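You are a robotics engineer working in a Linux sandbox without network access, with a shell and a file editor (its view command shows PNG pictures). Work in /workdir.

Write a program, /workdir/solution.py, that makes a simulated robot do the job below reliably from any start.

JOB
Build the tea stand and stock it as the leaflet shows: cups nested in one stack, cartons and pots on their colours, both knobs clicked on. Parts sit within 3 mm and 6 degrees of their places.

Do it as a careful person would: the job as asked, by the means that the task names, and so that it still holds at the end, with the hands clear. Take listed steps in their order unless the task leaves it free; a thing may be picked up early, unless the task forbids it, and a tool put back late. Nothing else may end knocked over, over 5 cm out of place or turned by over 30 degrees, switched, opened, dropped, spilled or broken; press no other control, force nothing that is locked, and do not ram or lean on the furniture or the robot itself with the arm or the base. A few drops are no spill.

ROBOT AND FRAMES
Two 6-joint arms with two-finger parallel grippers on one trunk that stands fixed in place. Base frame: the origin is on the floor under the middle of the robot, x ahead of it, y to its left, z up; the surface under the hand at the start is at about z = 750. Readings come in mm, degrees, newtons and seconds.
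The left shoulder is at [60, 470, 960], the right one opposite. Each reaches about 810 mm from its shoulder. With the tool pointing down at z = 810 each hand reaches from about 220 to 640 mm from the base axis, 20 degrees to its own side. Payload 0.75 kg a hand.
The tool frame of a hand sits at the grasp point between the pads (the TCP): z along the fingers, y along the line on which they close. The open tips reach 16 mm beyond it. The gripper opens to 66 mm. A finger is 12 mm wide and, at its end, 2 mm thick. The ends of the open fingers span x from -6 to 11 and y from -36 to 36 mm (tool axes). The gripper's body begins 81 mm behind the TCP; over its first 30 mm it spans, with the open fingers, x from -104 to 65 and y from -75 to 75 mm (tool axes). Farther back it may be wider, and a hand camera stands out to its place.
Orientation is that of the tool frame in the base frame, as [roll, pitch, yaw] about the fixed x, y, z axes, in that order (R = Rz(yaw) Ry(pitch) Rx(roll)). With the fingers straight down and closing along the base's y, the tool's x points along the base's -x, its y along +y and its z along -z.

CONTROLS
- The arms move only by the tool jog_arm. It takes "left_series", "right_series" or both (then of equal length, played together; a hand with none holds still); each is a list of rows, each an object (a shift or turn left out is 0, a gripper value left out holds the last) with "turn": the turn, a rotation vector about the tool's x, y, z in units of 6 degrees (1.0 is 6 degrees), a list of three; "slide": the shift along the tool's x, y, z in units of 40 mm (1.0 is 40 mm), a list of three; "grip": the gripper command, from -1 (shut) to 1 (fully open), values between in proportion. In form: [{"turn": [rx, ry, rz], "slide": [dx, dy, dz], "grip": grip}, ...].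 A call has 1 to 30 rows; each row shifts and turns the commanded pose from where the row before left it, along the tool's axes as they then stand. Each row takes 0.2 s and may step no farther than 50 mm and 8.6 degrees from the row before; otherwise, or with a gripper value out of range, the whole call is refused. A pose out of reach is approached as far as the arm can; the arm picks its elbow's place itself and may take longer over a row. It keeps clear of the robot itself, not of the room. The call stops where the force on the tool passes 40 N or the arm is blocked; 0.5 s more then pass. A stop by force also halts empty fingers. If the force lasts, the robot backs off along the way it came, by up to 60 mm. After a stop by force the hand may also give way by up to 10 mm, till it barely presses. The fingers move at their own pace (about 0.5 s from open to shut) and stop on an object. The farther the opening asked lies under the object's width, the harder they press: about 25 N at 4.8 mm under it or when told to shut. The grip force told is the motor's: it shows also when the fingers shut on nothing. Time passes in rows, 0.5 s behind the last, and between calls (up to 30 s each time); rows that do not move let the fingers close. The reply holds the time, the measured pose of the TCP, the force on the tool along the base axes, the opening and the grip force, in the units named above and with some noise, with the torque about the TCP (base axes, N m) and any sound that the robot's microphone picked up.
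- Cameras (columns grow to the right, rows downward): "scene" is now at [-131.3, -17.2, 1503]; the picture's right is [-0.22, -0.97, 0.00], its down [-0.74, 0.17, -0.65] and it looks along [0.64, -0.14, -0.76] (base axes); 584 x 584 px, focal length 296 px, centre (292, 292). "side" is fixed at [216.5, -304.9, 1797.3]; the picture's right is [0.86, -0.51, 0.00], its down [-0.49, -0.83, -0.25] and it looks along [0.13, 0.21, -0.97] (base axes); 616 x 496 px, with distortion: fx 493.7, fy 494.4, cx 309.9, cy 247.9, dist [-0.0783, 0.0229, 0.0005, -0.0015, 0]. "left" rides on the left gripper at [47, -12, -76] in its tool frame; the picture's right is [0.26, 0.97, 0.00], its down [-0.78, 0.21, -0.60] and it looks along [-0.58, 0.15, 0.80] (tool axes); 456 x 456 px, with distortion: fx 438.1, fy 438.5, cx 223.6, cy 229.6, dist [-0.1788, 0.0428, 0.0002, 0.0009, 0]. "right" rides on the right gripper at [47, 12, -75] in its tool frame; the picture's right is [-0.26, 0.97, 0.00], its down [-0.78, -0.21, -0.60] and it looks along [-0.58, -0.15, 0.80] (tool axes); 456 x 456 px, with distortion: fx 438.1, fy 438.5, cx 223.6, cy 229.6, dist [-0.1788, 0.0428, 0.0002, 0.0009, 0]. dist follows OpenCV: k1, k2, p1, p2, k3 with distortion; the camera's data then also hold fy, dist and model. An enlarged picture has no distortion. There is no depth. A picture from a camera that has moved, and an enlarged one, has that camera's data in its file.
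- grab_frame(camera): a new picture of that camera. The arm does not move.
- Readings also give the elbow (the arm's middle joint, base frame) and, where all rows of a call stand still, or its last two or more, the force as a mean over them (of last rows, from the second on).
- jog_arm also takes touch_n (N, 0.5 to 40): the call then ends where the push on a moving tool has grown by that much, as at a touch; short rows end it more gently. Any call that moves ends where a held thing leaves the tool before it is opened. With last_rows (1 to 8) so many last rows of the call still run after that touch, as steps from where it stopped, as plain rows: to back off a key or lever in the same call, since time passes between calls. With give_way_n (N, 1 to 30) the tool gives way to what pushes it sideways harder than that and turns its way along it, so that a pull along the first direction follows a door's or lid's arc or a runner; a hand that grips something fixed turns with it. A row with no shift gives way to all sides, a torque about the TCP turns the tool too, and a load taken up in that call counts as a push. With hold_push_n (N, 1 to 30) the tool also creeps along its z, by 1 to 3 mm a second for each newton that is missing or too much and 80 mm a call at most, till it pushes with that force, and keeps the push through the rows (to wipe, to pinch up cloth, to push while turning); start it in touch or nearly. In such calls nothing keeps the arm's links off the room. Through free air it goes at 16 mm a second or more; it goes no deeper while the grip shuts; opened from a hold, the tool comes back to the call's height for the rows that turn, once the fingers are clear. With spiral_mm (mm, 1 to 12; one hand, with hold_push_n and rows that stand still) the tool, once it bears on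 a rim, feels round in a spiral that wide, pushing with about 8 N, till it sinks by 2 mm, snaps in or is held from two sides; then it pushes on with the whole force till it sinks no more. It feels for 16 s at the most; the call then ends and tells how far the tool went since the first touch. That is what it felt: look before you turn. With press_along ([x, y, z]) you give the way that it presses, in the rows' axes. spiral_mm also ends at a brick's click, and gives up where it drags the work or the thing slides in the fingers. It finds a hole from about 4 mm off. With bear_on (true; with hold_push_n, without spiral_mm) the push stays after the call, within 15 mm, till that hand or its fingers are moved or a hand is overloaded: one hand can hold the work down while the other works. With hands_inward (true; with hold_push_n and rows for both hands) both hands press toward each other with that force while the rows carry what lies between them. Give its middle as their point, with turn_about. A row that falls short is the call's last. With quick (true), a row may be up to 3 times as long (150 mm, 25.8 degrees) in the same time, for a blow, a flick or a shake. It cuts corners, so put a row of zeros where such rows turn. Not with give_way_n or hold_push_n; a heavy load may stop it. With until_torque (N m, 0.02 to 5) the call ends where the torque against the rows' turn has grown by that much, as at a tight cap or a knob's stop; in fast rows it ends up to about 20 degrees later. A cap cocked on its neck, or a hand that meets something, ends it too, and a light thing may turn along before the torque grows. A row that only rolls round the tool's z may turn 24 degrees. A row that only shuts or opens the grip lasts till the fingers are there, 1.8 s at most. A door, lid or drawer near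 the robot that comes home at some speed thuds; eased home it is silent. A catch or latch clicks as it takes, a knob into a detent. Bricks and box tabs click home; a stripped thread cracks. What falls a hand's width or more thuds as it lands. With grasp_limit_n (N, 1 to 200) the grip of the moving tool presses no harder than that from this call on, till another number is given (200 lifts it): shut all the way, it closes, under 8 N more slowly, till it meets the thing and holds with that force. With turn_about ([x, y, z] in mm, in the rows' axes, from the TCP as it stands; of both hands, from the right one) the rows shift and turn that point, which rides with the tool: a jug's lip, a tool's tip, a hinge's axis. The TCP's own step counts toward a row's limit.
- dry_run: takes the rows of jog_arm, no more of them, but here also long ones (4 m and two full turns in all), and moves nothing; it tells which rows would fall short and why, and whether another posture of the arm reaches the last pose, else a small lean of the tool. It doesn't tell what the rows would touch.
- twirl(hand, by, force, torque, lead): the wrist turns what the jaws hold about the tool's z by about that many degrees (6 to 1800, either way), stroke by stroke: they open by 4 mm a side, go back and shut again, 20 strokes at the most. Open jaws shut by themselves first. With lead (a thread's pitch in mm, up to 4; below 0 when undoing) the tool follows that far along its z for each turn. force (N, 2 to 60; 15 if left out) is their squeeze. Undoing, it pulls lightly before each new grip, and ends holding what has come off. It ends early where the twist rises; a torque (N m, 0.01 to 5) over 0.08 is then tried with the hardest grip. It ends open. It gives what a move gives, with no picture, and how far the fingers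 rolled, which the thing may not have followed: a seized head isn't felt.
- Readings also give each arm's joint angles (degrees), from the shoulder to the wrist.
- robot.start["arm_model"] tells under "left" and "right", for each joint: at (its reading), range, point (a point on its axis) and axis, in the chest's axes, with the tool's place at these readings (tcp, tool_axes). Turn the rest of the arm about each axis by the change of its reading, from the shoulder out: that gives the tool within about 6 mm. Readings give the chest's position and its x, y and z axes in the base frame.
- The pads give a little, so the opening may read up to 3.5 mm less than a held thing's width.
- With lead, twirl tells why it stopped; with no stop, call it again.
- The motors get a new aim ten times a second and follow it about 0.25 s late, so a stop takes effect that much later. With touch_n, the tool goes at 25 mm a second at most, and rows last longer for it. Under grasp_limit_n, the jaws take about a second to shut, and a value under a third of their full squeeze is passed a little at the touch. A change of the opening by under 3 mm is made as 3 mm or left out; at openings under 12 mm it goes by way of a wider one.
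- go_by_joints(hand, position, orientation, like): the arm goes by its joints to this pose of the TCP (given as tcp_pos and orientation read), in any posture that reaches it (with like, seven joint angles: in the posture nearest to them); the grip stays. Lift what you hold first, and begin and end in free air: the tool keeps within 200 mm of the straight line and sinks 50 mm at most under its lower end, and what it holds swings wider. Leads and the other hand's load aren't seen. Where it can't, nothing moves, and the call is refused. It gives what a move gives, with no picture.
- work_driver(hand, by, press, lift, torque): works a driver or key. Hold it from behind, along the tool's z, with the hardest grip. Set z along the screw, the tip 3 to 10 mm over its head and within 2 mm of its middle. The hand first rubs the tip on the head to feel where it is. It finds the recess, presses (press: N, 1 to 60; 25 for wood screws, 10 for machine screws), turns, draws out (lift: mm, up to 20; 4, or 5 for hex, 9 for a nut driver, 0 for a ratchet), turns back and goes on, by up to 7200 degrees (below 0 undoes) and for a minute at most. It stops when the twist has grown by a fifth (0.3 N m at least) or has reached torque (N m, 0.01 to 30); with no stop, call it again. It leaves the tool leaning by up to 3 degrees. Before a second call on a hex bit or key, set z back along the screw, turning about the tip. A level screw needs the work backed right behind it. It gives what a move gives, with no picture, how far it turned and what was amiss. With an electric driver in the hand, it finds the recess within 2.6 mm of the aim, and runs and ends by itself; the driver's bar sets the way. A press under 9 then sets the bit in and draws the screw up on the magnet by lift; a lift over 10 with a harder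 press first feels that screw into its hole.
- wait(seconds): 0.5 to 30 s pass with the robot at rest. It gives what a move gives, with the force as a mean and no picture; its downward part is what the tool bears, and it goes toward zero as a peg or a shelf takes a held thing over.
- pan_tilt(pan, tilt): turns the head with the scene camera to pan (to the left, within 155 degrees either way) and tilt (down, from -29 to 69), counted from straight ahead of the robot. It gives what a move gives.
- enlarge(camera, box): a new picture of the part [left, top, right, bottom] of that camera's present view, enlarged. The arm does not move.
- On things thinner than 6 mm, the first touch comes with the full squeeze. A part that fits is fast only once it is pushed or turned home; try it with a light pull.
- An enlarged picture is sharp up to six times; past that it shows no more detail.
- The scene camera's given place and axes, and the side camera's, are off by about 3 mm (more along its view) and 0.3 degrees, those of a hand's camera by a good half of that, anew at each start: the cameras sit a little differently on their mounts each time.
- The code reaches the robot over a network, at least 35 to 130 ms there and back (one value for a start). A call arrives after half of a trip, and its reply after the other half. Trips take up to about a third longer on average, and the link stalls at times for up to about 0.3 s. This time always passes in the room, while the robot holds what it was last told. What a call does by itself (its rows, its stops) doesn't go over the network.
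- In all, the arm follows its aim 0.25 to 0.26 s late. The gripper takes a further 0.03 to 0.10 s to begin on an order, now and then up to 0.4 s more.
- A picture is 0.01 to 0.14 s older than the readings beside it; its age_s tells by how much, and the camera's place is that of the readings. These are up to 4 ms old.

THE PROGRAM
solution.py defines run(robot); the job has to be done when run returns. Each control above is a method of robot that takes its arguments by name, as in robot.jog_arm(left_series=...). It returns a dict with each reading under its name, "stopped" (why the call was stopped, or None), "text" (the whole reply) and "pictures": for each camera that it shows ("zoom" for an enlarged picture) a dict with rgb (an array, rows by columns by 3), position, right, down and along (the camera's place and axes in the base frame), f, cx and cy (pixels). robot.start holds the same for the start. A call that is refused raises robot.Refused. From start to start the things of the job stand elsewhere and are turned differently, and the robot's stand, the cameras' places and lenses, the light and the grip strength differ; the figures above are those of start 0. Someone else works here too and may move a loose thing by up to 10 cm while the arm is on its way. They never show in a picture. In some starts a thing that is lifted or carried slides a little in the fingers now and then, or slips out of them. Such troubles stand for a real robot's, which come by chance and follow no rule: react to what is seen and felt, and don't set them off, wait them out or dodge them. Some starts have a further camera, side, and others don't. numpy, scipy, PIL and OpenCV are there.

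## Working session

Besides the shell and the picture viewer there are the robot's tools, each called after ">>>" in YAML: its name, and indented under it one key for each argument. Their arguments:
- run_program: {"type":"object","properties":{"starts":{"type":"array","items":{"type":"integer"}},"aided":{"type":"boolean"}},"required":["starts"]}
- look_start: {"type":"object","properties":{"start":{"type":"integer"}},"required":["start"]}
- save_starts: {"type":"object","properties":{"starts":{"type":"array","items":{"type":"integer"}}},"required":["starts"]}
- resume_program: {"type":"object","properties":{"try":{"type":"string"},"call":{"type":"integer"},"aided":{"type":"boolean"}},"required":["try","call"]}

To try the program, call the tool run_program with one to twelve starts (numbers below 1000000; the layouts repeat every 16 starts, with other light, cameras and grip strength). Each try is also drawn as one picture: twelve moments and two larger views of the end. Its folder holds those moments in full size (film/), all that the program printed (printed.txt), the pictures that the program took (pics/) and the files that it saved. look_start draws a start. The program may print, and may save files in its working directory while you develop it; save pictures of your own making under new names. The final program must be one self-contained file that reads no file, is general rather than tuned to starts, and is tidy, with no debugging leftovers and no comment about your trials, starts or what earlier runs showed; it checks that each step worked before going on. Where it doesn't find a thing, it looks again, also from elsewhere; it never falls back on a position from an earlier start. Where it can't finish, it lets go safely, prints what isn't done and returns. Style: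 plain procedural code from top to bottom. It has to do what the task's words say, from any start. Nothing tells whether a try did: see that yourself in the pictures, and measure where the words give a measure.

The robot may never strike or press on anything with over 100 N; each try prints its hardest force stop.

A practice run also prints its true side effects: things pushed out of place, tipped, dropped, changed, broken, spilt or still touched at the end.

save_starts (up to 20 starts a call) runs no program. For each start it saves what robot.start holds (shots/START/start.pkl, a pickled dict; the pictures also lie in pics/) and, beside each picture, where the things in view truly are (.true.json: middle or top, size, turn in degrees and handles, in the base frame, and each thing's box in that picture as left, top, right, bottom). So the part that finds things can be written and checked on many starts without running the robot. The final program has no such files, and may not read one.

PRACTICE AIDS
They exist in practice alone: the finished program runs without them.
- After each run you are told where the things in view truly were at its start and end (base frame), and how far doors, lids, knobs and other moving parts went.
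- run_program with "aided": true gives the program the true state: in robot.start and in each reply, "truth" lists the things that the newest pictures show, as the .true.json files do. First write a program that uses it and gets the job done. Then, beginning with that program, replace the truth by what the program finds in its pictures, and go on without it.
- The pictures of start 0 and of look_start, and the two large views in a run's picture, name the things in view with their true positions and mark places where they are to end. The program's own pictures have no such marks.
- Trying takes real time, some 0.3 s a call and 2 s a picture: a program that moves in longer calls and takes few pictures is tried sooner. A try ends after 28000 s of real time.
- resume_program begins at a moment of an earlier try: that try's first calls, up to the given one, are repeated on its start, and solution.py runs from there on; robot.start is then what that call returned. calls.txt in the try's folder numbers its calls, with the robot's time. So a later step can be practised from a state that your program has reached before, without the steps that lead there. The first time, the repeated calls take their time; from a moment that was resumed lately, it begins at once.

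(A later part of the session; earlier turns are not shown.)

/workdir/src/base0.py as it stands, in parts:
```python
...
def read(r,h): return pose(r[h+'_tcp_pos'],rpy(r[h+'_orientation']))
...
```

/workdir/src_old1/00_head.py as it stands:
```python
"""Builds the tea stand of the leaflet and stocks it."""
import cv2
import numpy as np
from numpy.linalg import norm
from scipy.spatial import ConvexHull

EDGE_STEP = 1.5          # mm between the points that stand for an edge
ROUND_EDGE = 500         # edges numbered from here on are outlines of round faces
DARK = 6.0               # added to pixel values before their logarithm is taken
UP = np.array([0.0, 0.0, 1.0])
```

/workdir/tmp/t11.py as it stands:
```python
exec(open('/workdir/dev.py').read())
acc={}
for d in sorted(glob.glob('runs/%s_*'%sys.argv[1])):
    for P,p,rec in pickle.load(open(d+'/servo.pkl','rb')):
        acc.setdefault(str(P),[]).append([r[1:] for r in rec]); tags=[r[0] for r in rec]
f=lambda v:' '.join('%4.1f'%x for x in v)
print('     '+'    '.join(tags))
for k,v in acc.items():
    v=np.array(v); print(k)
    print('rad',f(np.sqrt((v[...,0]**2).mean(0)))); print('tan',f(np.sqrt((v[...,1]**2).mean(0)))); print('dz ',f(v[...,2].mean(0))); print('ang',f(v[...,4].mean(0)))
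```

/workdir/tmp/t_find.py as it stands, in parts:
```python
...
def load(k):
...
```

```bash
cd /workdir; export OMP_NUM_THREADS=1 OPENBLAS_NUM_THREADS=1; python tmp/t11.py 025
```

```text
     a    a    a    a    a    h    h    h    d    d    u    h    h    h    d    d    u
{'band': 0, 'ex': 1, 'soft': 0, 'g': 0.7}
rad  0.7  0.7  0.5  0.4  0.5  0.8  1.2  1.3  1.0  1.4  1.3  0.9  1.4  1.3  0.8  1.7  1.4
tan  1.7  1.1  0.9  0.9  1.0  1.7  1.8  0.8  0.8  1.0  1.1  0.8  1.0  1.1  1.3  1.3  1.2
dz  -10.9 -4.9 -3.1 -3.7 -2.2 -0.6 -0.7 -0.0  0.5 -2.0 -0.4  1.2  0.5 -0.2 -0.9 -1.0 -0.5
ang  0.7  0.4  0.4  0.2  0.2  0.3  0.3  0.4  0.2  0.3  0.4  0.4  0.4  0.4  0.3  0.4  0.4
{'band': 0.6, 'ex': 1, 'soft': 0, 'g': 0.7}
rad  0.7  0.7  0.3  0.5  0.3  0.5  0.9  1.1  1.0  0.9  0.8  1.0  0.9  0.9  0.4  0.7  1.5
tan  0.7  1.4  1.4  1.0  0.9  1.0  0.9  1.0  1.3  1.1  1.2  1.5  1.1  1.2  0.9  0.9  0.9
dz  -6.9 -4.5 -3.5 -3.4 -2.2  0.0  0.6  0.8 -1.4 -2.3  0.5 -0.3  0.6  0.6 -1.8 -1.7  1.6
ang  0.5  0.4  0.4  0.3  0.3  0.3  0.4  0.4  0.3  0.3  0.3  0.3  0.3  0.2  0.2  0.3  0.4
{'band': 0.85, 'ex': 1, 'soft': 0, 'g': 0.6}
rad  0.9  0.8  0.2  0.5  0.5  0.5  1.5  1.5  0.6  0.7  1.3  1.0  0.9  0.8  0.6  0.5  0.6
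tan  1.5  1.8  0.8  0.7  0.8  0.8  0.8  1.2  1.1  1.2  1.1  1.1  0.8  0.9  1.3  1.1  0.9
dz  -7.3 -4.9 -5.6 -2.5 -1.7  0.6  0.2 -0.5 -2.0 -1.8  3.4 -0.1 -1.2 -0.0 -1.6 -1.7  3.4
ang  0.5  0.5  0.5  0.4  0.4  0.3  0.3  0.3  0.2  0.3  0.3  0.3  0.3  0.3  0.3  0.2  0.2
{'band': 0.85, 'ex': 1, 'soft': 0.05, 'g': 0.6}
rad  0.7  0.3  0.5  0.8  1.1  0.7  0.6  1.2  1.3  0.7  1.2  0.9  0.8  1.1  1.0  0.9  0.5
tan  1.6  0.7  0.5  1.0  1.4  0.4  0.5  0.7  0.5  0.3  0.9  1.1  0.9  0.6  0.6  0.8  0.6
dz  -11.2 -5.6 -4.3 -2.9 -3.0 -0.4  1.1 -0.7 -0.4 -2.1  1.9  1.1 -0.2 -0.1 -2.0 -2.5  4.0
ang  0.6  0.5  0.4  0.3  0.4  0.3  0.2  0.3  0.3  0.2  0.3  0.2  0.2  0.2  0.3  0.2  0.2
{'band': 0.85, 'ex': 0, 'soft': 0.05, 'g': 0.6}
rad  1.0  0.7  0.6  0.4  0.3  0.9  0.9  0.8  0.7  0.6  0.6  0.6  0.6  0.9  0.9  0.8  1.3
tan  2.1  0.8  1.1  0.6  0.9  1.4  0.7  0.8  0.5  0.8  0.5  0.8  1.1  1.1  1.0  0.6  1.1
dz  -10.1 -4.7 -4.5 -2.8 -2.5 -0.1  0.2 -1.1 -1.2 -2.1  3.5  0.6  0.1 -0.8 -0.7 -2.8  2.3
ang  0.6  0.4  0.5  0.3  0.3  0.4  0.4  0.3  0.2  0.3  0.2  0.2  0.3  0.2  0.3  0.2  0.3
{'band': 0.85, 'ex': 2, 'soft': 0.05, 'g': 0.6}
rad  0.6  0.7  0.9  0.8  0.6  0.6  0.6  1.2  1.4  0.7  1.1  0.8  1.4  1.7  0.9  1.0  1.2
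tan  2.2  1.0  0.6  0.9  1.5  1.1  1.2  0.8  0.9  0.9  0.9  0.9  0.3  1.0  1.0  0.7  0.7
dz  -7.3 -6.1 -4.7 -2.2 -2.2  0.5  0.1 -0.2 -1.5 -3.3  3.6  1.4  0.3 -0.7 -2.0 -3.0  3.6
ang  0.5  0.5  0.5  0.3  0.3  0.3  0.3  0.4  0.3  0.2  0.3  0.3  0.3  0.4  0.3  0.3  0.3
```

```bash
cd /workdir; export OMP_NUM_THREADS=1 OPENBLAS_NUM_THREADS=1; cat > tmp/t12.py <<'EOF'
exec(open('/workdir/dev.py').read())
f=lambda v:' '.join('%4.1f'%x for x in v)
for P,p,rec in pickle.load(open('runs/025_start2/servo.pkl','rb')):
    if P['ex']!=2 and P['band']!=.85 or P['soft'] and P['ex']==0:
        v=np.array([r[1:] for r in rec]); print(P,p); print(' rad',f(v[:,0])); print(' tan',f(v[:,1]))
EOF
python tmp/t12.py
```

```text
{'band': 0, 'ex': 1, 'soft': 0, 'g': 0.7} (400, -250, 1000)
 rad  0.9  1.3  0.4 -0.2 -0.7 -0.2 -0.3 -1.6  1.6 -0.1 -2.2 -0.5  2.4  1.1  0.2 -0.1 -1.2
 tan -1.7 -1.7 -0.8  0.2  0.4 -0.3 -0.2  0.2 -0.0 -0.0 -0.1  0.8  1.7  1.1  1.0  1.1  0.9
{'band': 0, 'ex': 1, 'soft': 0, 'g': 0.7} (460, -140, 1000)
 rad -1.1  0.3  0.8 -0.4 -0.4 -0.3 -0.2 -0.6  0.2  1.1  0.3  0.0 -0.3 -1.0  0.3 -0.4 -2.4
 tan -2.1  0.9  1.3  1.0  0.9 -0.6 -0.4 -0.7 -0.8 -0.5 -0.5 -0.5 -0.5 -0.3 -0.4 -0.4 -0.2
{'band': 0, 'ex': 1, 'soft': 0, 'g': 0.7} (520, -60, 1000)
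 rad  0.1 -0.1  0.2  0.3  0.6 -1.1 -2.0 -1.7  0.3  0.3  0.5 -0.1 -0.2  0.1  0.3  2.0 -1.1
 tan -1.0 -0.5 -0.6  1.5  1.7  1.9  0.3  0.6 -0.8 -1.8 -2.2 -1.7  0.7 -0.8  0.6  0.6  0.9
{'band': 0.6, 'ex': 1, 'soft': 0, 'g': 0.7} (400, -250, 1000)
 rad  0.8 -1.0 -0.1  0.3  0.2 -0.2 -0.4 -0.5  0.6  1.6 -0.3 -1.3  0.9  0.6 -0.4 -0.6 -1.9
 tan  0.4  0.2  0.2 -1.3 -1.6  0.2  0.2  0.2 -1.0 -1.1  0.4  1.5  0.1  0.6  0.5  0.3  0.3
{'band': 0.6, 'ex': 1, 'soft': 0, 'g': 0.7} (460, -140, 1000)
 rad -1.1  0.6  0.3 -0.6  0.2 -0.7 -1.5  0.9  1.4  0.4 -1.3  0.8 -0.5  0.4 -0.3  0.6 -2.7
 tan -0.1  2.5  2.0  0.7 -0.8 -1.2 -1.0 -0.7 -0.0 -0.0  0.3  1.1  1.0  0.4  0.1  0.0  0.5
{'band': 0.6, 'ex': 1, 'soft': 0, 'g': 0.7} (520, -60, 1000)
 rad  0.0  0.7  0.1 -0.8 -0.2 -0.8 -0.9  0.5  1.4  1.2 -0.1  0.5  0.1  0.4  0.1 -0.3  0.0
 tan  0.5  1.4  2.3  1.6  1.0 -0.5 -0.5 -1.0 -1.9  0.3 -0.7 -2.6  1.9  2.3  1.5  0.8 -0.3
{'band': 0.85, 'ex': 0, 'soft': 0.05, 'g': 0.6} (400, -250, 1000)
 rad  0.4 -0.1 -0.1  0.6 -0.5 -0.8  0.2 -0.6  0.4 -0.7  0.3  0.1  0.8  0.0 -0.1 -0.7  0.4
 tan  0.6 -0.1 -0.2 -0.3 -0.5 -0.1 -0.0  0.1  0.5  0.5  0.5 -0.9 -0.8  0.4  1.3  0.6 -0.5
{'band': 0.85, 'ex': 0, 'soft': 0.05, 'g': 0.6} (460, -140, 1000)
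 rad  1.0  0.7  1.1 -0.3 -0.1 -1.7 -1.5  1.6  1.0 -0.1  0.6 -0.5 -0.2 -0.7  2.0  0.6 -1.9
 tan  0.1  1.1  1.5 -0.5 -0.4  1.0 -1.3  0.0 -0.2 -0.1  0.3 -0.4 -0.0  1.7  0.3 -1.1 -1.7
{'band': 0.85, 'ex': 0, 'soft': 0.05, 'g': 0.6} (520, -60, 1000)
 rad  0.7 -0.6 -0.2 -0.1 -0.2 -0.4  1.7 -0.3 -0.8  1.3  1.0  0.4  0.9 -1.8 -0.5  0.1  0.5
 tan -2.5  0.5  0.7 -0.2 -0.3  0.1  0.0  1.7 -0.4 -1.6  0.6 -0.6 -2.0 -0.9 -0.6  0.6  1.5
```

```bash
cd /workdir; ls; wc -l src/*.py; cat build.sh; cat src/00_head.py src/10_geometry.py src/20_parts.py
```

```text
build.sh
dev.py
mont.py
pics
runs
shots
solution.py
src
src_old1
start0
tmp
    34 src/00_head.py
   217 src/10_geometry.py
   115 src/20_parts.py
   316 src/30_vision.py
   135 src/40_arm.py
   125 src/45_path.py
   212 src/50_look.py
   146 src/60_plan.py
   202 src/70_handle.py
   133 src/80_job.py
    58 src/base0.py
    40 src/e1.py
    17 src/e10.py
    20 src/e11.py
    39 src/e12.py
    47 src/e2.py
    29 src/e3.py
    15 src/e4.py
    37 src/e5.py
    21 src/e6.py
    31 src/e7.py
    12 src/e8.py
    24 src/e9.py
   100 src/wrap.py
  2125 total
#!/bin/bash
# usage: build.sh experiment [run tag]
cd /workdir
cat src/[0-9]*.py src/wrap.py src/$1.py > solution.py
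if [ -n "$2" ]; then echo "RESUME=('$2','$3')" >> solution.py; grep "CHECKPOINT $3" runs/$2/log.txt; fi
python -m pyflakes solution.py 2>/dev/null | head; python -c "import ast;ast.parse(open('solution.py').read())"
"""Builds the tea stand of the leaflet and stocks it."""
import itertools

import cv2
import numpy as np
from numpy.linalg import norm
from scipy.spatial import ConvexHull

EDGE_STEP = 1.5          # mm between the points that stand for an edge
ROUND_EDGE = 500         # edges numbered from here on are outlines of round faces
DARK = 6.0               # added to pixel values before their logarithm is taken
CELL = 4                 # pixels along the side of a cell in the search for things
UP = np.array([0.0, 0.0, 1.0])
SAG = 3.0                # mm that the tool hangs below its aim
TOOL_PLAY = np.array([0.35, 0.35, 0.35, 0.1, 0.1, 0.1])       # what the arm's model leaves unexplained
LOW_JOINTS = np.array([-160, -85, 19, -165, 14, -166])
HIGH_JOINTS = np.array([160, 78, 150, 165, 120, 166])
RELIEF_CORNER, RELIEF_PITCH, RELIEF_CELLS = np.array([100.0, -800.0]), 1.5, (600, 1068)
MARGINS = np.array([1.5, 4.5, 9.0, 18.0])
SAFE_HEIGHT = 25.0       # mm that the hand and its load keep above all things on their way
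PAD = np.array([2.5, 0.0, 8.0])                        # the middle of the pads' ends, in the tool's axes
HOVER = 26.0             # mm above the first touch from which the hand comes down
PRESS = {"knob": 14}     # mm by which the aim may go beyond a seat, if not 5
RELEASE = 10.0           # mm by which the fingers open to let go
FREE_SLACK = 7.0         # mm that the tool stays above its aim, at the most, when it comes down freely
SQUEEZE = {"cup": 4, "green": 10, "red": 10, "yellow": 10}      # N, for things that give in a full grip
SURVEY_LOOKS = (((250, -120, 400), (80, 0, 20)), ((100, -260, 350), (40, -70, 20)), ((330, -60, 420), (260, -30, 0)))

STATE = {"covariance": np.zeros((0, 0))}     # also the robot, its last reply and the scene camera
FRAMES = []                                  # every pose that is estimated
ARMS = {}
THINGS = {}


# ---------------------------------------------------------------- poses (4 x 4 matrices; mm and degrees)

def pose(position=(0, 0, 0), rotation=None):
    T = np.eye(4)
    T[:3, 3] = position
    if rotation is not None:
        T[:3, :3] = rotation
    return T


def turn(vector):
    """Rotation matrix of a rotation vector."""
    return cv2.Rodrigues(np.radians(np.asarray(vector, float)))[0]


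def turn_vector(R):
    sine = np.array([R[2, 1] - R[1, 2], R[0, 2] - R[2, 0], R[1, 0] - R[0, 1]]) / 2
    size, cosine = norm(sine), (np.trace(R) - 1) / 2
    if size < 1e-4:
        return np.degrees(sine if cosine > 0 else cv2.Rodrigues(np.ascontiguousarray(R))[0].ravel())
    return np.degrees(sine / size * np.arctan2(size, cosine))


def step(change):
    """Pose of six numbers: a shift and a rotation vector."""
    return pose(change[:3], turn(change[3:]))


def difference(A, B):
    """The six numbers that lead from pose A to pose B, in A's axes."""
    D = inverse(A) @ B
    return np.r_[D[:3, 3], turn_vector(D[:3, :3])]


def inverse(T):
    return pose(-T[:3, :3].T @ T[:3, 3], T[:3, :3].T)


def apply(T, points):
    return np.asarray(points, float) @ T[:3, :3].T + T[:3, 3]


def flat(x, y, z, yaw=0.0):
    return pose((x, y, z), turn((0, 0, yaw)))


def shifted(T, by):
    return pose(T[:3, 3] + by, T[:3, :3])


def unit(v):
    v = np.asarray(v, float)
    return v / np.maximum(norm(v, axis=-1, keepdims=True), 1e-12)


def yaw_of(T):
    return np.degrees(np.arctan2(T[1, 0], T[0, 0]))


def tilt_of(T):
    return np.degrees(np.arccos(np.clip(T[2, 2], -1, 1)))


def nearest_rotation(axes):
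    u, _, v = np.linalg.svd(np.array(axes, float).T)
    return u @ v


def tool_pose(position, along, x_toward):
    z = unit(along)
    x = unit(np.asarray(x_toward, float) - z * np.dot(x_toward, z))
    return pose(position, np.c_[x, np.cross(z, x), z])


# ---------------------------------------------------------------- convex solids, from which all shapes are made

def hull(corners, colour=None, lines=(), holes=()):
    """A convex solid. One without a colour only hides what is behind it."""
    corners = np.asarray(corners, float)
    planes = np.unique(np.round(ConvexHull(corners).equations, 5), axis=0)
    return dict(normals=planes[:, :3], offsets=-planes[:, 3], cone=None, corners=corners,
                colour=colour, lines=list(lines), rings=[], holes=list(holes))


def prism(outline, y0, y1, colour=None, holes=()):
    """A convex outline in x and z, drawn out along y."""
    front, back = ([(x, y, z) for x, z in outline] for y in (y0, y1))
    lines = list(zip(front, back)) + [(side[i - 1], side[i]) for side in (front, back) for i in range(len(side))]
    return hull(front + back, colour, lines, holes)


def block(x, y, z, colour=None, holes=()):
    return prism([(x[0], z[0]), (x[1], z[0]), (x[1], z[1]), (x[0], z[1])], y[0], y[1], colour, holes)


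def drum(x, y, z, radii, colour=None, holes=()):
    """An upright cylinder or cone, with one radius for each of its two heights."""
    slope = (radii[1] - radii[0]) / (z[1] - z[0])
    corners = [(x + r * np.cos(a), y + r * np.sin(a), h) for r, h in zip(radii, z) for a in np.arange(12) * np.pi / 6]
    return dict(normals=np.array([[0, 0, -1.0], [0, 0, 1.0]]), offsets=np.array([-z[0], z[1]], float),
                cone=(x, y, radii[0] - slope * z[0], slope), corners=np.array(corners), colour=colour,
                lines=[], rings=[(x, y, h, r) for h, r in zip(z, radii)], holes=list(holes))


def shape(solids):
    """Several solids as one body, with points along all their edges."""
    points, tangents, edges = [np.zeros((0, 3))], [np.zeros((0, 3))], [np.zeros(0, int)]
    for piece in [p for s in solids for p in [s] + s["holes"] if p["colour"] is not None]:
        for a, b in piece["lines"]:
            span = np.subtract(b, a)
            count = int(norm(span) / EDGE_STEP)
            if count > 1:
                points.append(a + np.outer((np.arange(count) + 0.5) / count, span))
                tangents.append(np.tile(unit(span), (count, 1)))
                edges.append(np.full(count, len(edges)))
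        for x, y, z, r in piece["rings"]:
            a = np.linspace(0, 2 * np.pi, 4 * int(np.pi * r / EDGE_STEP / 2), endpoint=False)
            points.append(np.c_[x + r * np.cos(a), y + r * np.sin(a), z + 0 * a])
            tangents.append(np.c_[-np.sin(a), np.cos(a), 0 * a])
            edges.append(np.full(len(a), len(edges)))
    corners = np.vstack([s["corners"] for s in solids])
    low, high = corners.min(0), corners.max(0)
    return dict(solids=solids, points=np.vstack(points), tangents=np.vstack(tangents), edges=np.concatenate(edges),
                corners=corners, low=low, high=high, middle=(low + high) / 2, radius=norm(high - low) / 2 + 2)


def crossing(solid, origin, rays):
    """Where rays enter and leave a convex solid, and by which faces (-1: the round one)."""
    rate = solid["normals"] @ rays.T
    rate[rate == 0] = 1e-12
    t = (solid["offsets"] - solid["normals"] @ origin)[:, None] / rate
    entering, leaving = np.where(rate < 0, t, -np.inf), np.where(rate > 0, t, np.inf)
    face_in, face_out = entering.argmax(0), leaving.argmin(0)
    t_in, t_out = entering.max(0), leaving.min(0)
    if solid["cone"]:
        x, y, radius, slope = solid["cone"]
        start = np.array([origin[0] - x, origin[1] - y, radius + slope * origin[2]])
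        way, sign = rays * (1, 1, slope), np.array([1, 1, -1])
        a, b, c = way ** 2 @ sign + 1e-12, way @ (start * sign), start ** 2 @ sign
        root = np.sqrt(np.maximum(b * b - a * c, 0))
        first, second = (-b - root) / a, (-b + root) / a
        first = np.where((a < 0) & (way[:, 2] < 0), -np.inf, np.where(b * b < a * c, np.inf, first))
        second = np.where((a < 0) & (way[:, 2] > 0), np.inf, second)
        face_in, face_out = np.where(first > t_in, -1, face_in), np.where(second < t_out, -1, face_out)
        t_in, t_out = np.maximum(t_in, first), np.minimum(t_out, second)
    return t_in, t_out, face_in, face_out


def face_normals(solid, faces, points):
    normals = solid["normals"][faces]
    if solid["cone"]:
        x, y, _, slope = solid["cone"]
        around = unit(np.c_[unit(points[:, :2] - (x, y)), np.full(len(points), -slope)])
        normals = np.where(faces[:, None] < 0, around, normals)
    return normals


def cast(bodies, origin, rays):
    """Distance, body and expected log colour that each unit ray meets. Bodies are (shape, pose) pairs."""
    depth, owner = np.full(len(rays), 1e5), np.full(len(rays), -1)
    colour = np.full((len(rays), 3), np.nan)
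    for index, (body, T) in enumerate(bodies):
        centre = apply(T, body["middle"]) - origin
        near = np.flatnonzero(centre @ centre - (rays @ centre) ** 2 < body["radius"] ** 2)
        if not len(near):
            continue
        start, ways = (origin - T[:3, 3]) @ T[:3, :3], rays[near] @ T[:3, :3]
        for solid in body["solids"]:
            t, t_out, face, _ = crossing(solid, start, ways)
            hit = np.flatnonzero((t < t_out) & (t > 0) & (t < depth[near]))
            if not len(hit):
                continue
            t, t_out, way = t[hit], t_out[hit], ways[hit]
            normal = face_normals(solid, face[hit], start + t[:, None] * way)
            paint = np.tile(np.array(solid["colour"] or (np.nan,) * 3, float), (len(hit), 1))
            for hole in solid["holes"]:
                h_in, h_out, _, h_face = crossing(hole, start, way)
                inside = np.flatnonzero((h_in < t + 0.02) & (t < h_out))
                if len(inside):
                    t[inside] = h_out[inside]
                    normal[inside] = -face_normals(hole, h_face[inside], start + t[inside, None] * way[inside])
                    paint[inside] = hole["colour"] or np.nan
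            seen = (t < t_out - 0.02) & (t < depth[near[hit]])
            where = near[hit[seen]]
            depth[where], owner[where] = t[seen], index
            colour[where] = np.log(paint[seen] * (0.62 + 0.38 * normal[seen] @ T[2, :3])[:, None] + DARK)
    return depth, owner, colour


def distance_to(body, T, points):
    """How far the points are from a body, at least; below zero inside. Holes count as filled."""
    local = (points - T[:3, 3]) @ T[:3, :3]
    best = np.full(len(points), np.inf)
    for solid in body["solids"]:
        beyond = (solid["normals"] @ local.T - solid["offsets"][:, None]).max(0)
        if solid["cone"]:
            x, y, radius, slope = solid["cone"]
            beyond = np.maximum(beyond, np.hypot(local[:, 0] - x, local[:, 1] - y) - radius - slope * local[:, 2])
        best = np.minimum(best, beyond)
    return best



def skin(body, pitch=6.0):
    """Points all over the surface of a body, by which it is tested against others."""
    if "skin" not in body:
        points = []
        for solid in body["solids"]:
            for a, b, c in solid["corners"][ConvexHull(solid["corners"]).simplices]:
                count = int(max(norm(b - a), norm(c - a), norm(c - b)) / (0.6 * pitch)) + 1
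                u, v = np.array(np.triu_indices(count + 1)) / count
                points.append(a + np.outer(u, b - a) + np.outer(1 - v, c - a))
        points = np.vstack(points)
        first = np.unique(np.round(points / pitch), axis=0, return_index=True)[1]
        body["skin"] = np.vstack([body["corners"], points[first]])
    return body["skin"]

# ---------------------------------------------------------------- the kit (origin at the foot, x along the long side)

WALNUT, BIRCH, TEAL, OAK = (74, 51, 35), (106, 90, 58), (38, 59, 60), (101, 93, 69)
GROOVE, RECESS, CUP_BROWN, CUP_WHITE, FINGER_GREY = (32, 20, 12), (53, 37, 26), (54, 38, 23), (135, 135, 128), (17, 17, 18)
PAINT = {"green": (37, 82, 47), "red": (98, 38, 33), "yellow": (127, 105, 29), "white": (120, 122, 120), "black": (22, 25, 27)}
TRAY_Z, TABLE_Z = 755.0, 750.0
DECK, GROOVE_DEPTH, RECESS_DEPTH = 26.0, 8.0, 8.0
WALL_Y, DIVIDER_X, PANEL_X, CUP_X = 42.0, 45.0, 135.0, -90.0
PLATE_Z, CUP_PITCH = 29.5, 8.0
CARTONS, POTS, PLATES = ("green", "red", "yellow"), ("white", "black"), ("divider", "panel")
POCKET_X = {"green": -27.0, "red": 0.0, "yellow": 27.0, "white": 69.6, "black": 110.6}


def base_shape():
    floor = DECK - RECESS_DEPTH
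    holes = [block((-150.5, 150.5), (y - 3.25, y + 3.25), (DECK - GROOVE_DEPTH, DECK), GROOVE) for y in (-WALL_Y, WALL_Y)]
    holes.append(drum(CUP_X, 0, (floor, DECK), (24.75, 24.75), RECESS))
    marks = []
    for colour, x in POCKET_X.items():
        if colour in POTS:
            holes.append(drum(x, 0, (floor, DECK), (17.75, 17.75), RECESS))
        else:
            holes.append(block((x - 11.75, x + 11.75), (-28.75, 28.75), (floor, DECK), RECESS))
        radius = 12 if colour in POTS else 9
        marks.append(drum(x, 0, (floor, floor + 0.3), (radius, radius), PAINT[colour]))
    return shape([block((-160, 160), (-60, 60), (12, DECK), WALNUT, holes), block((-158, 158), (-56, 56), (0, 12))] + marks)


def wall_shape():
    ends = [-150] + [x + side * 3.3 for x in (-PANEL_X, -DIVIDER_X, DIVIDER_X, PANEL_X) for side in (-1, 1)] + [150]
    teeth = [prism([(a, 36), (b, 36), (b, 54), (b - 2, 56), (a + 2, 56), (a, 54)], -3, 3, BIRCH)
             for a, b in zip(ends[::2], ends[1::2])]
    return shape([block((-150, 150), (-3, 3), (0, 36), BIRCH)] + teeth)


def cross_plate(half_outline, more=()):
    """A plate with two slots from below, which straddle the long walls."""
    outline = half_outline + [(-x, z) for x, z in half_outline[::-1]]
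    ends = [-58, -WALL_Y - 3.3, -WALL_Y + 3.3, WALL_Y - 3.3, WALL_Y + 3.3, 58]
    legs = [prism([(a + 1.5, 0), (b - 1.5, 0), (b, 1.5), (b, 24.5), (a, 24.5), (a, 1.5)], -3, 3, BIRCH)
            for a, b in zip(ends[::2], ends[1::2])]
    return shape([prism([(-58, 24.5), (58, 24.5)] + outline, -3, 3, BIRCH)] + legs + list(more))


def tray_shape():
    """The tray with its holders, the table and the leaflet, seen from where the base lies when it is delivered."""
    solids = [block((-368, 368), (-185, 125), (-5, 0), TEAL), block((-650, 650), (-215, 520), (-30, -5), OAK)]
    solids += [block((x - 8, x + 8), (y - 8.5, y + 8.5), (0, 10)) for x in (-110, 110) for y in (-93, -146)]
    solids += [block((x - 9.5, x + 9.5), (21, 81), (0, 12)) for x in (205, 245, 285, 325)]
    solids += [block((x - 4, x + 4), (88, 118), (0, 16)) for x in (-90, 90)]
    solids += [block((x - 4, x + 4), (-190, 130), (-5, 5)) for x in (-368, 368)]
    solids += [block((-372, 372), (y - 4, y + 4), (-5, 5)) for y in (-186, 126)]
    solids.append(hull([(x, y, z) for x in (-245, 195) for y, z in ((195, -5), (400, -5), (335, 265))]))
    for solid in solids:
        solid["lines"] = []
    return shape(solids)


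SHAPES = {
    "base": base_shape(),
    "wall": wall_shape(),
    "tray": tray_shape(),
    "divider": cross_plate([(58, 60), (52, 66)]),
    "panel": cross_plate([(58, 60), (20, 131), (14, 135)], [drum(0, 0, (135, 157), (3, 3), WALNUT)]),
    "rail": shape([block((-155, 155), (-12, 12), (0, 10), WALNUT,
                         [drum(x, 0, (0, 10), (4, 4), GROOVE) for x in (-PANEL_X, PANEL_X)])]),
    "cup": shape([drum(0, 0, (0, 60), (22.5, 29.6), CUP_BROWN, [drum(0, 0, (4, 60), (22.5, 28.9))]),
                  drum(0, 0, (60, 61.8), (30.7, 30.7), CUP_WHITE, [drum(0, 0, (60, 61.8), (28.9, 28.9))])]),
    "knob": shape([drum(0, 0, (0, 15.5), (9.9, 9.9), PAINT["red"]), drum(0, 0, (15.5, 20), (9.9, 7), PAINT["red"])]),
}
for name in CARTONS:
    SHAPES[name] = shape([block((-28, 28), (-11, 11), (0, 78), PAINT[name])])
for name in POTS:
    SHAPES[name] = shape([drum(0, 0, (0, 70), (17, 17), PAINT[name], [drum(0, 0, (3, 70), (15.3, 15.3))]),
                          drum(0, 0, (70, 100), (13.5, 16))])
for name, body in SHAPES.items():
    body["round"] = name in ("cup", "knob") + POTS
    body["height"] = 70 if name in POTS else body["high"][2]
    body["colours"] = [solid["colour"] for solid in body["solids"] if solid["colour"]]
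SHAPES["black"]["colours"] += [(22, 33, 33), (62, 50, 32)]       # the tray mirrored in it, and its stirrers

# Each part by name, with its kind and, if it comes in a holder, its place on the tray.
PARTS = [("base", "base", None), ("near wall", "wall", flat(0, -145.7, 0)), ("far wall", "wall", flat(0, -92.8, 0)),
         ("first divider", "divider", flat(205.5, 51.1, 0, 90)), ("second divider", "divider", flat(245.5, 51.1, 0, 90)),
         ("first panel", "panel", flat(285.5, 51.1, 0, 90)), ("second panel", "panel", flat(325.5, 51.1, 0, 90)),
         ("rail", "rail", flat(0, 103, 16))]
PARTS += [(colour + " carton", colour, None) for colour in CARTONS]
PARTS += [("cup %d" % number, "cup", None) for number in range(1, 6)]
PARTS += [(colour + " pot", colour, None) for colour in POTS]
PARTS += [("knob %d" % number, "knob", None) for number in (1, 2)]


def finger_shape(side):
    """A finger, from its inner face at the tip. Only the edges that the hand's camera sees are marked."""
    def section(z, x, y):
        return [(a, side * b, z) for a in x for b in y]

    tip, waist = section(15.27, (-1.67, 8.08), (0, 2.5)), section(-20.7, (-14.47, 15.42), (3.53, 17.68))
    lines = [(tip[0], waist[0]), (tip[3], waist[3]), (tip[0], tip[2])]
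    return shape([hull(tip + waist, FINGER_GREY, lines),
                  hull(waist + section(-60, (-28, 29), (5, 30)) + section(-75, (-20, 20), (5, 28)))])


def palm_shape(side):
    """The gripper behind its fingers, with the cameras on it and the wrist."""
    rail = [(x, y, z) for z in (-72, -103) for sx in (-1, 1) for sy in (-1, 1) for x, y in ((33 * sx, 45 * sy), (20 * sx, 76 * sy))]
    return shape([hull(rail), block((33, 68), sorted((-side * 2, -side * 22)), (-100, -74)),
                  block((-107, -33), (-26, 26), (-140, -92)), block((-33, 33), (-33, 33), (-225, -103))])


FINGER_SHAPES = [finger_shape(side) for side in (1, -1)]
FOREARM = shape([block((-25, 25), (-48, 48), (-70, 22)), block((-26, 26), (-30, 30), (-320, -70))])
UPPER_ARM = shape([block((-70, 35), (-55, 55), (-40, 330))])
```

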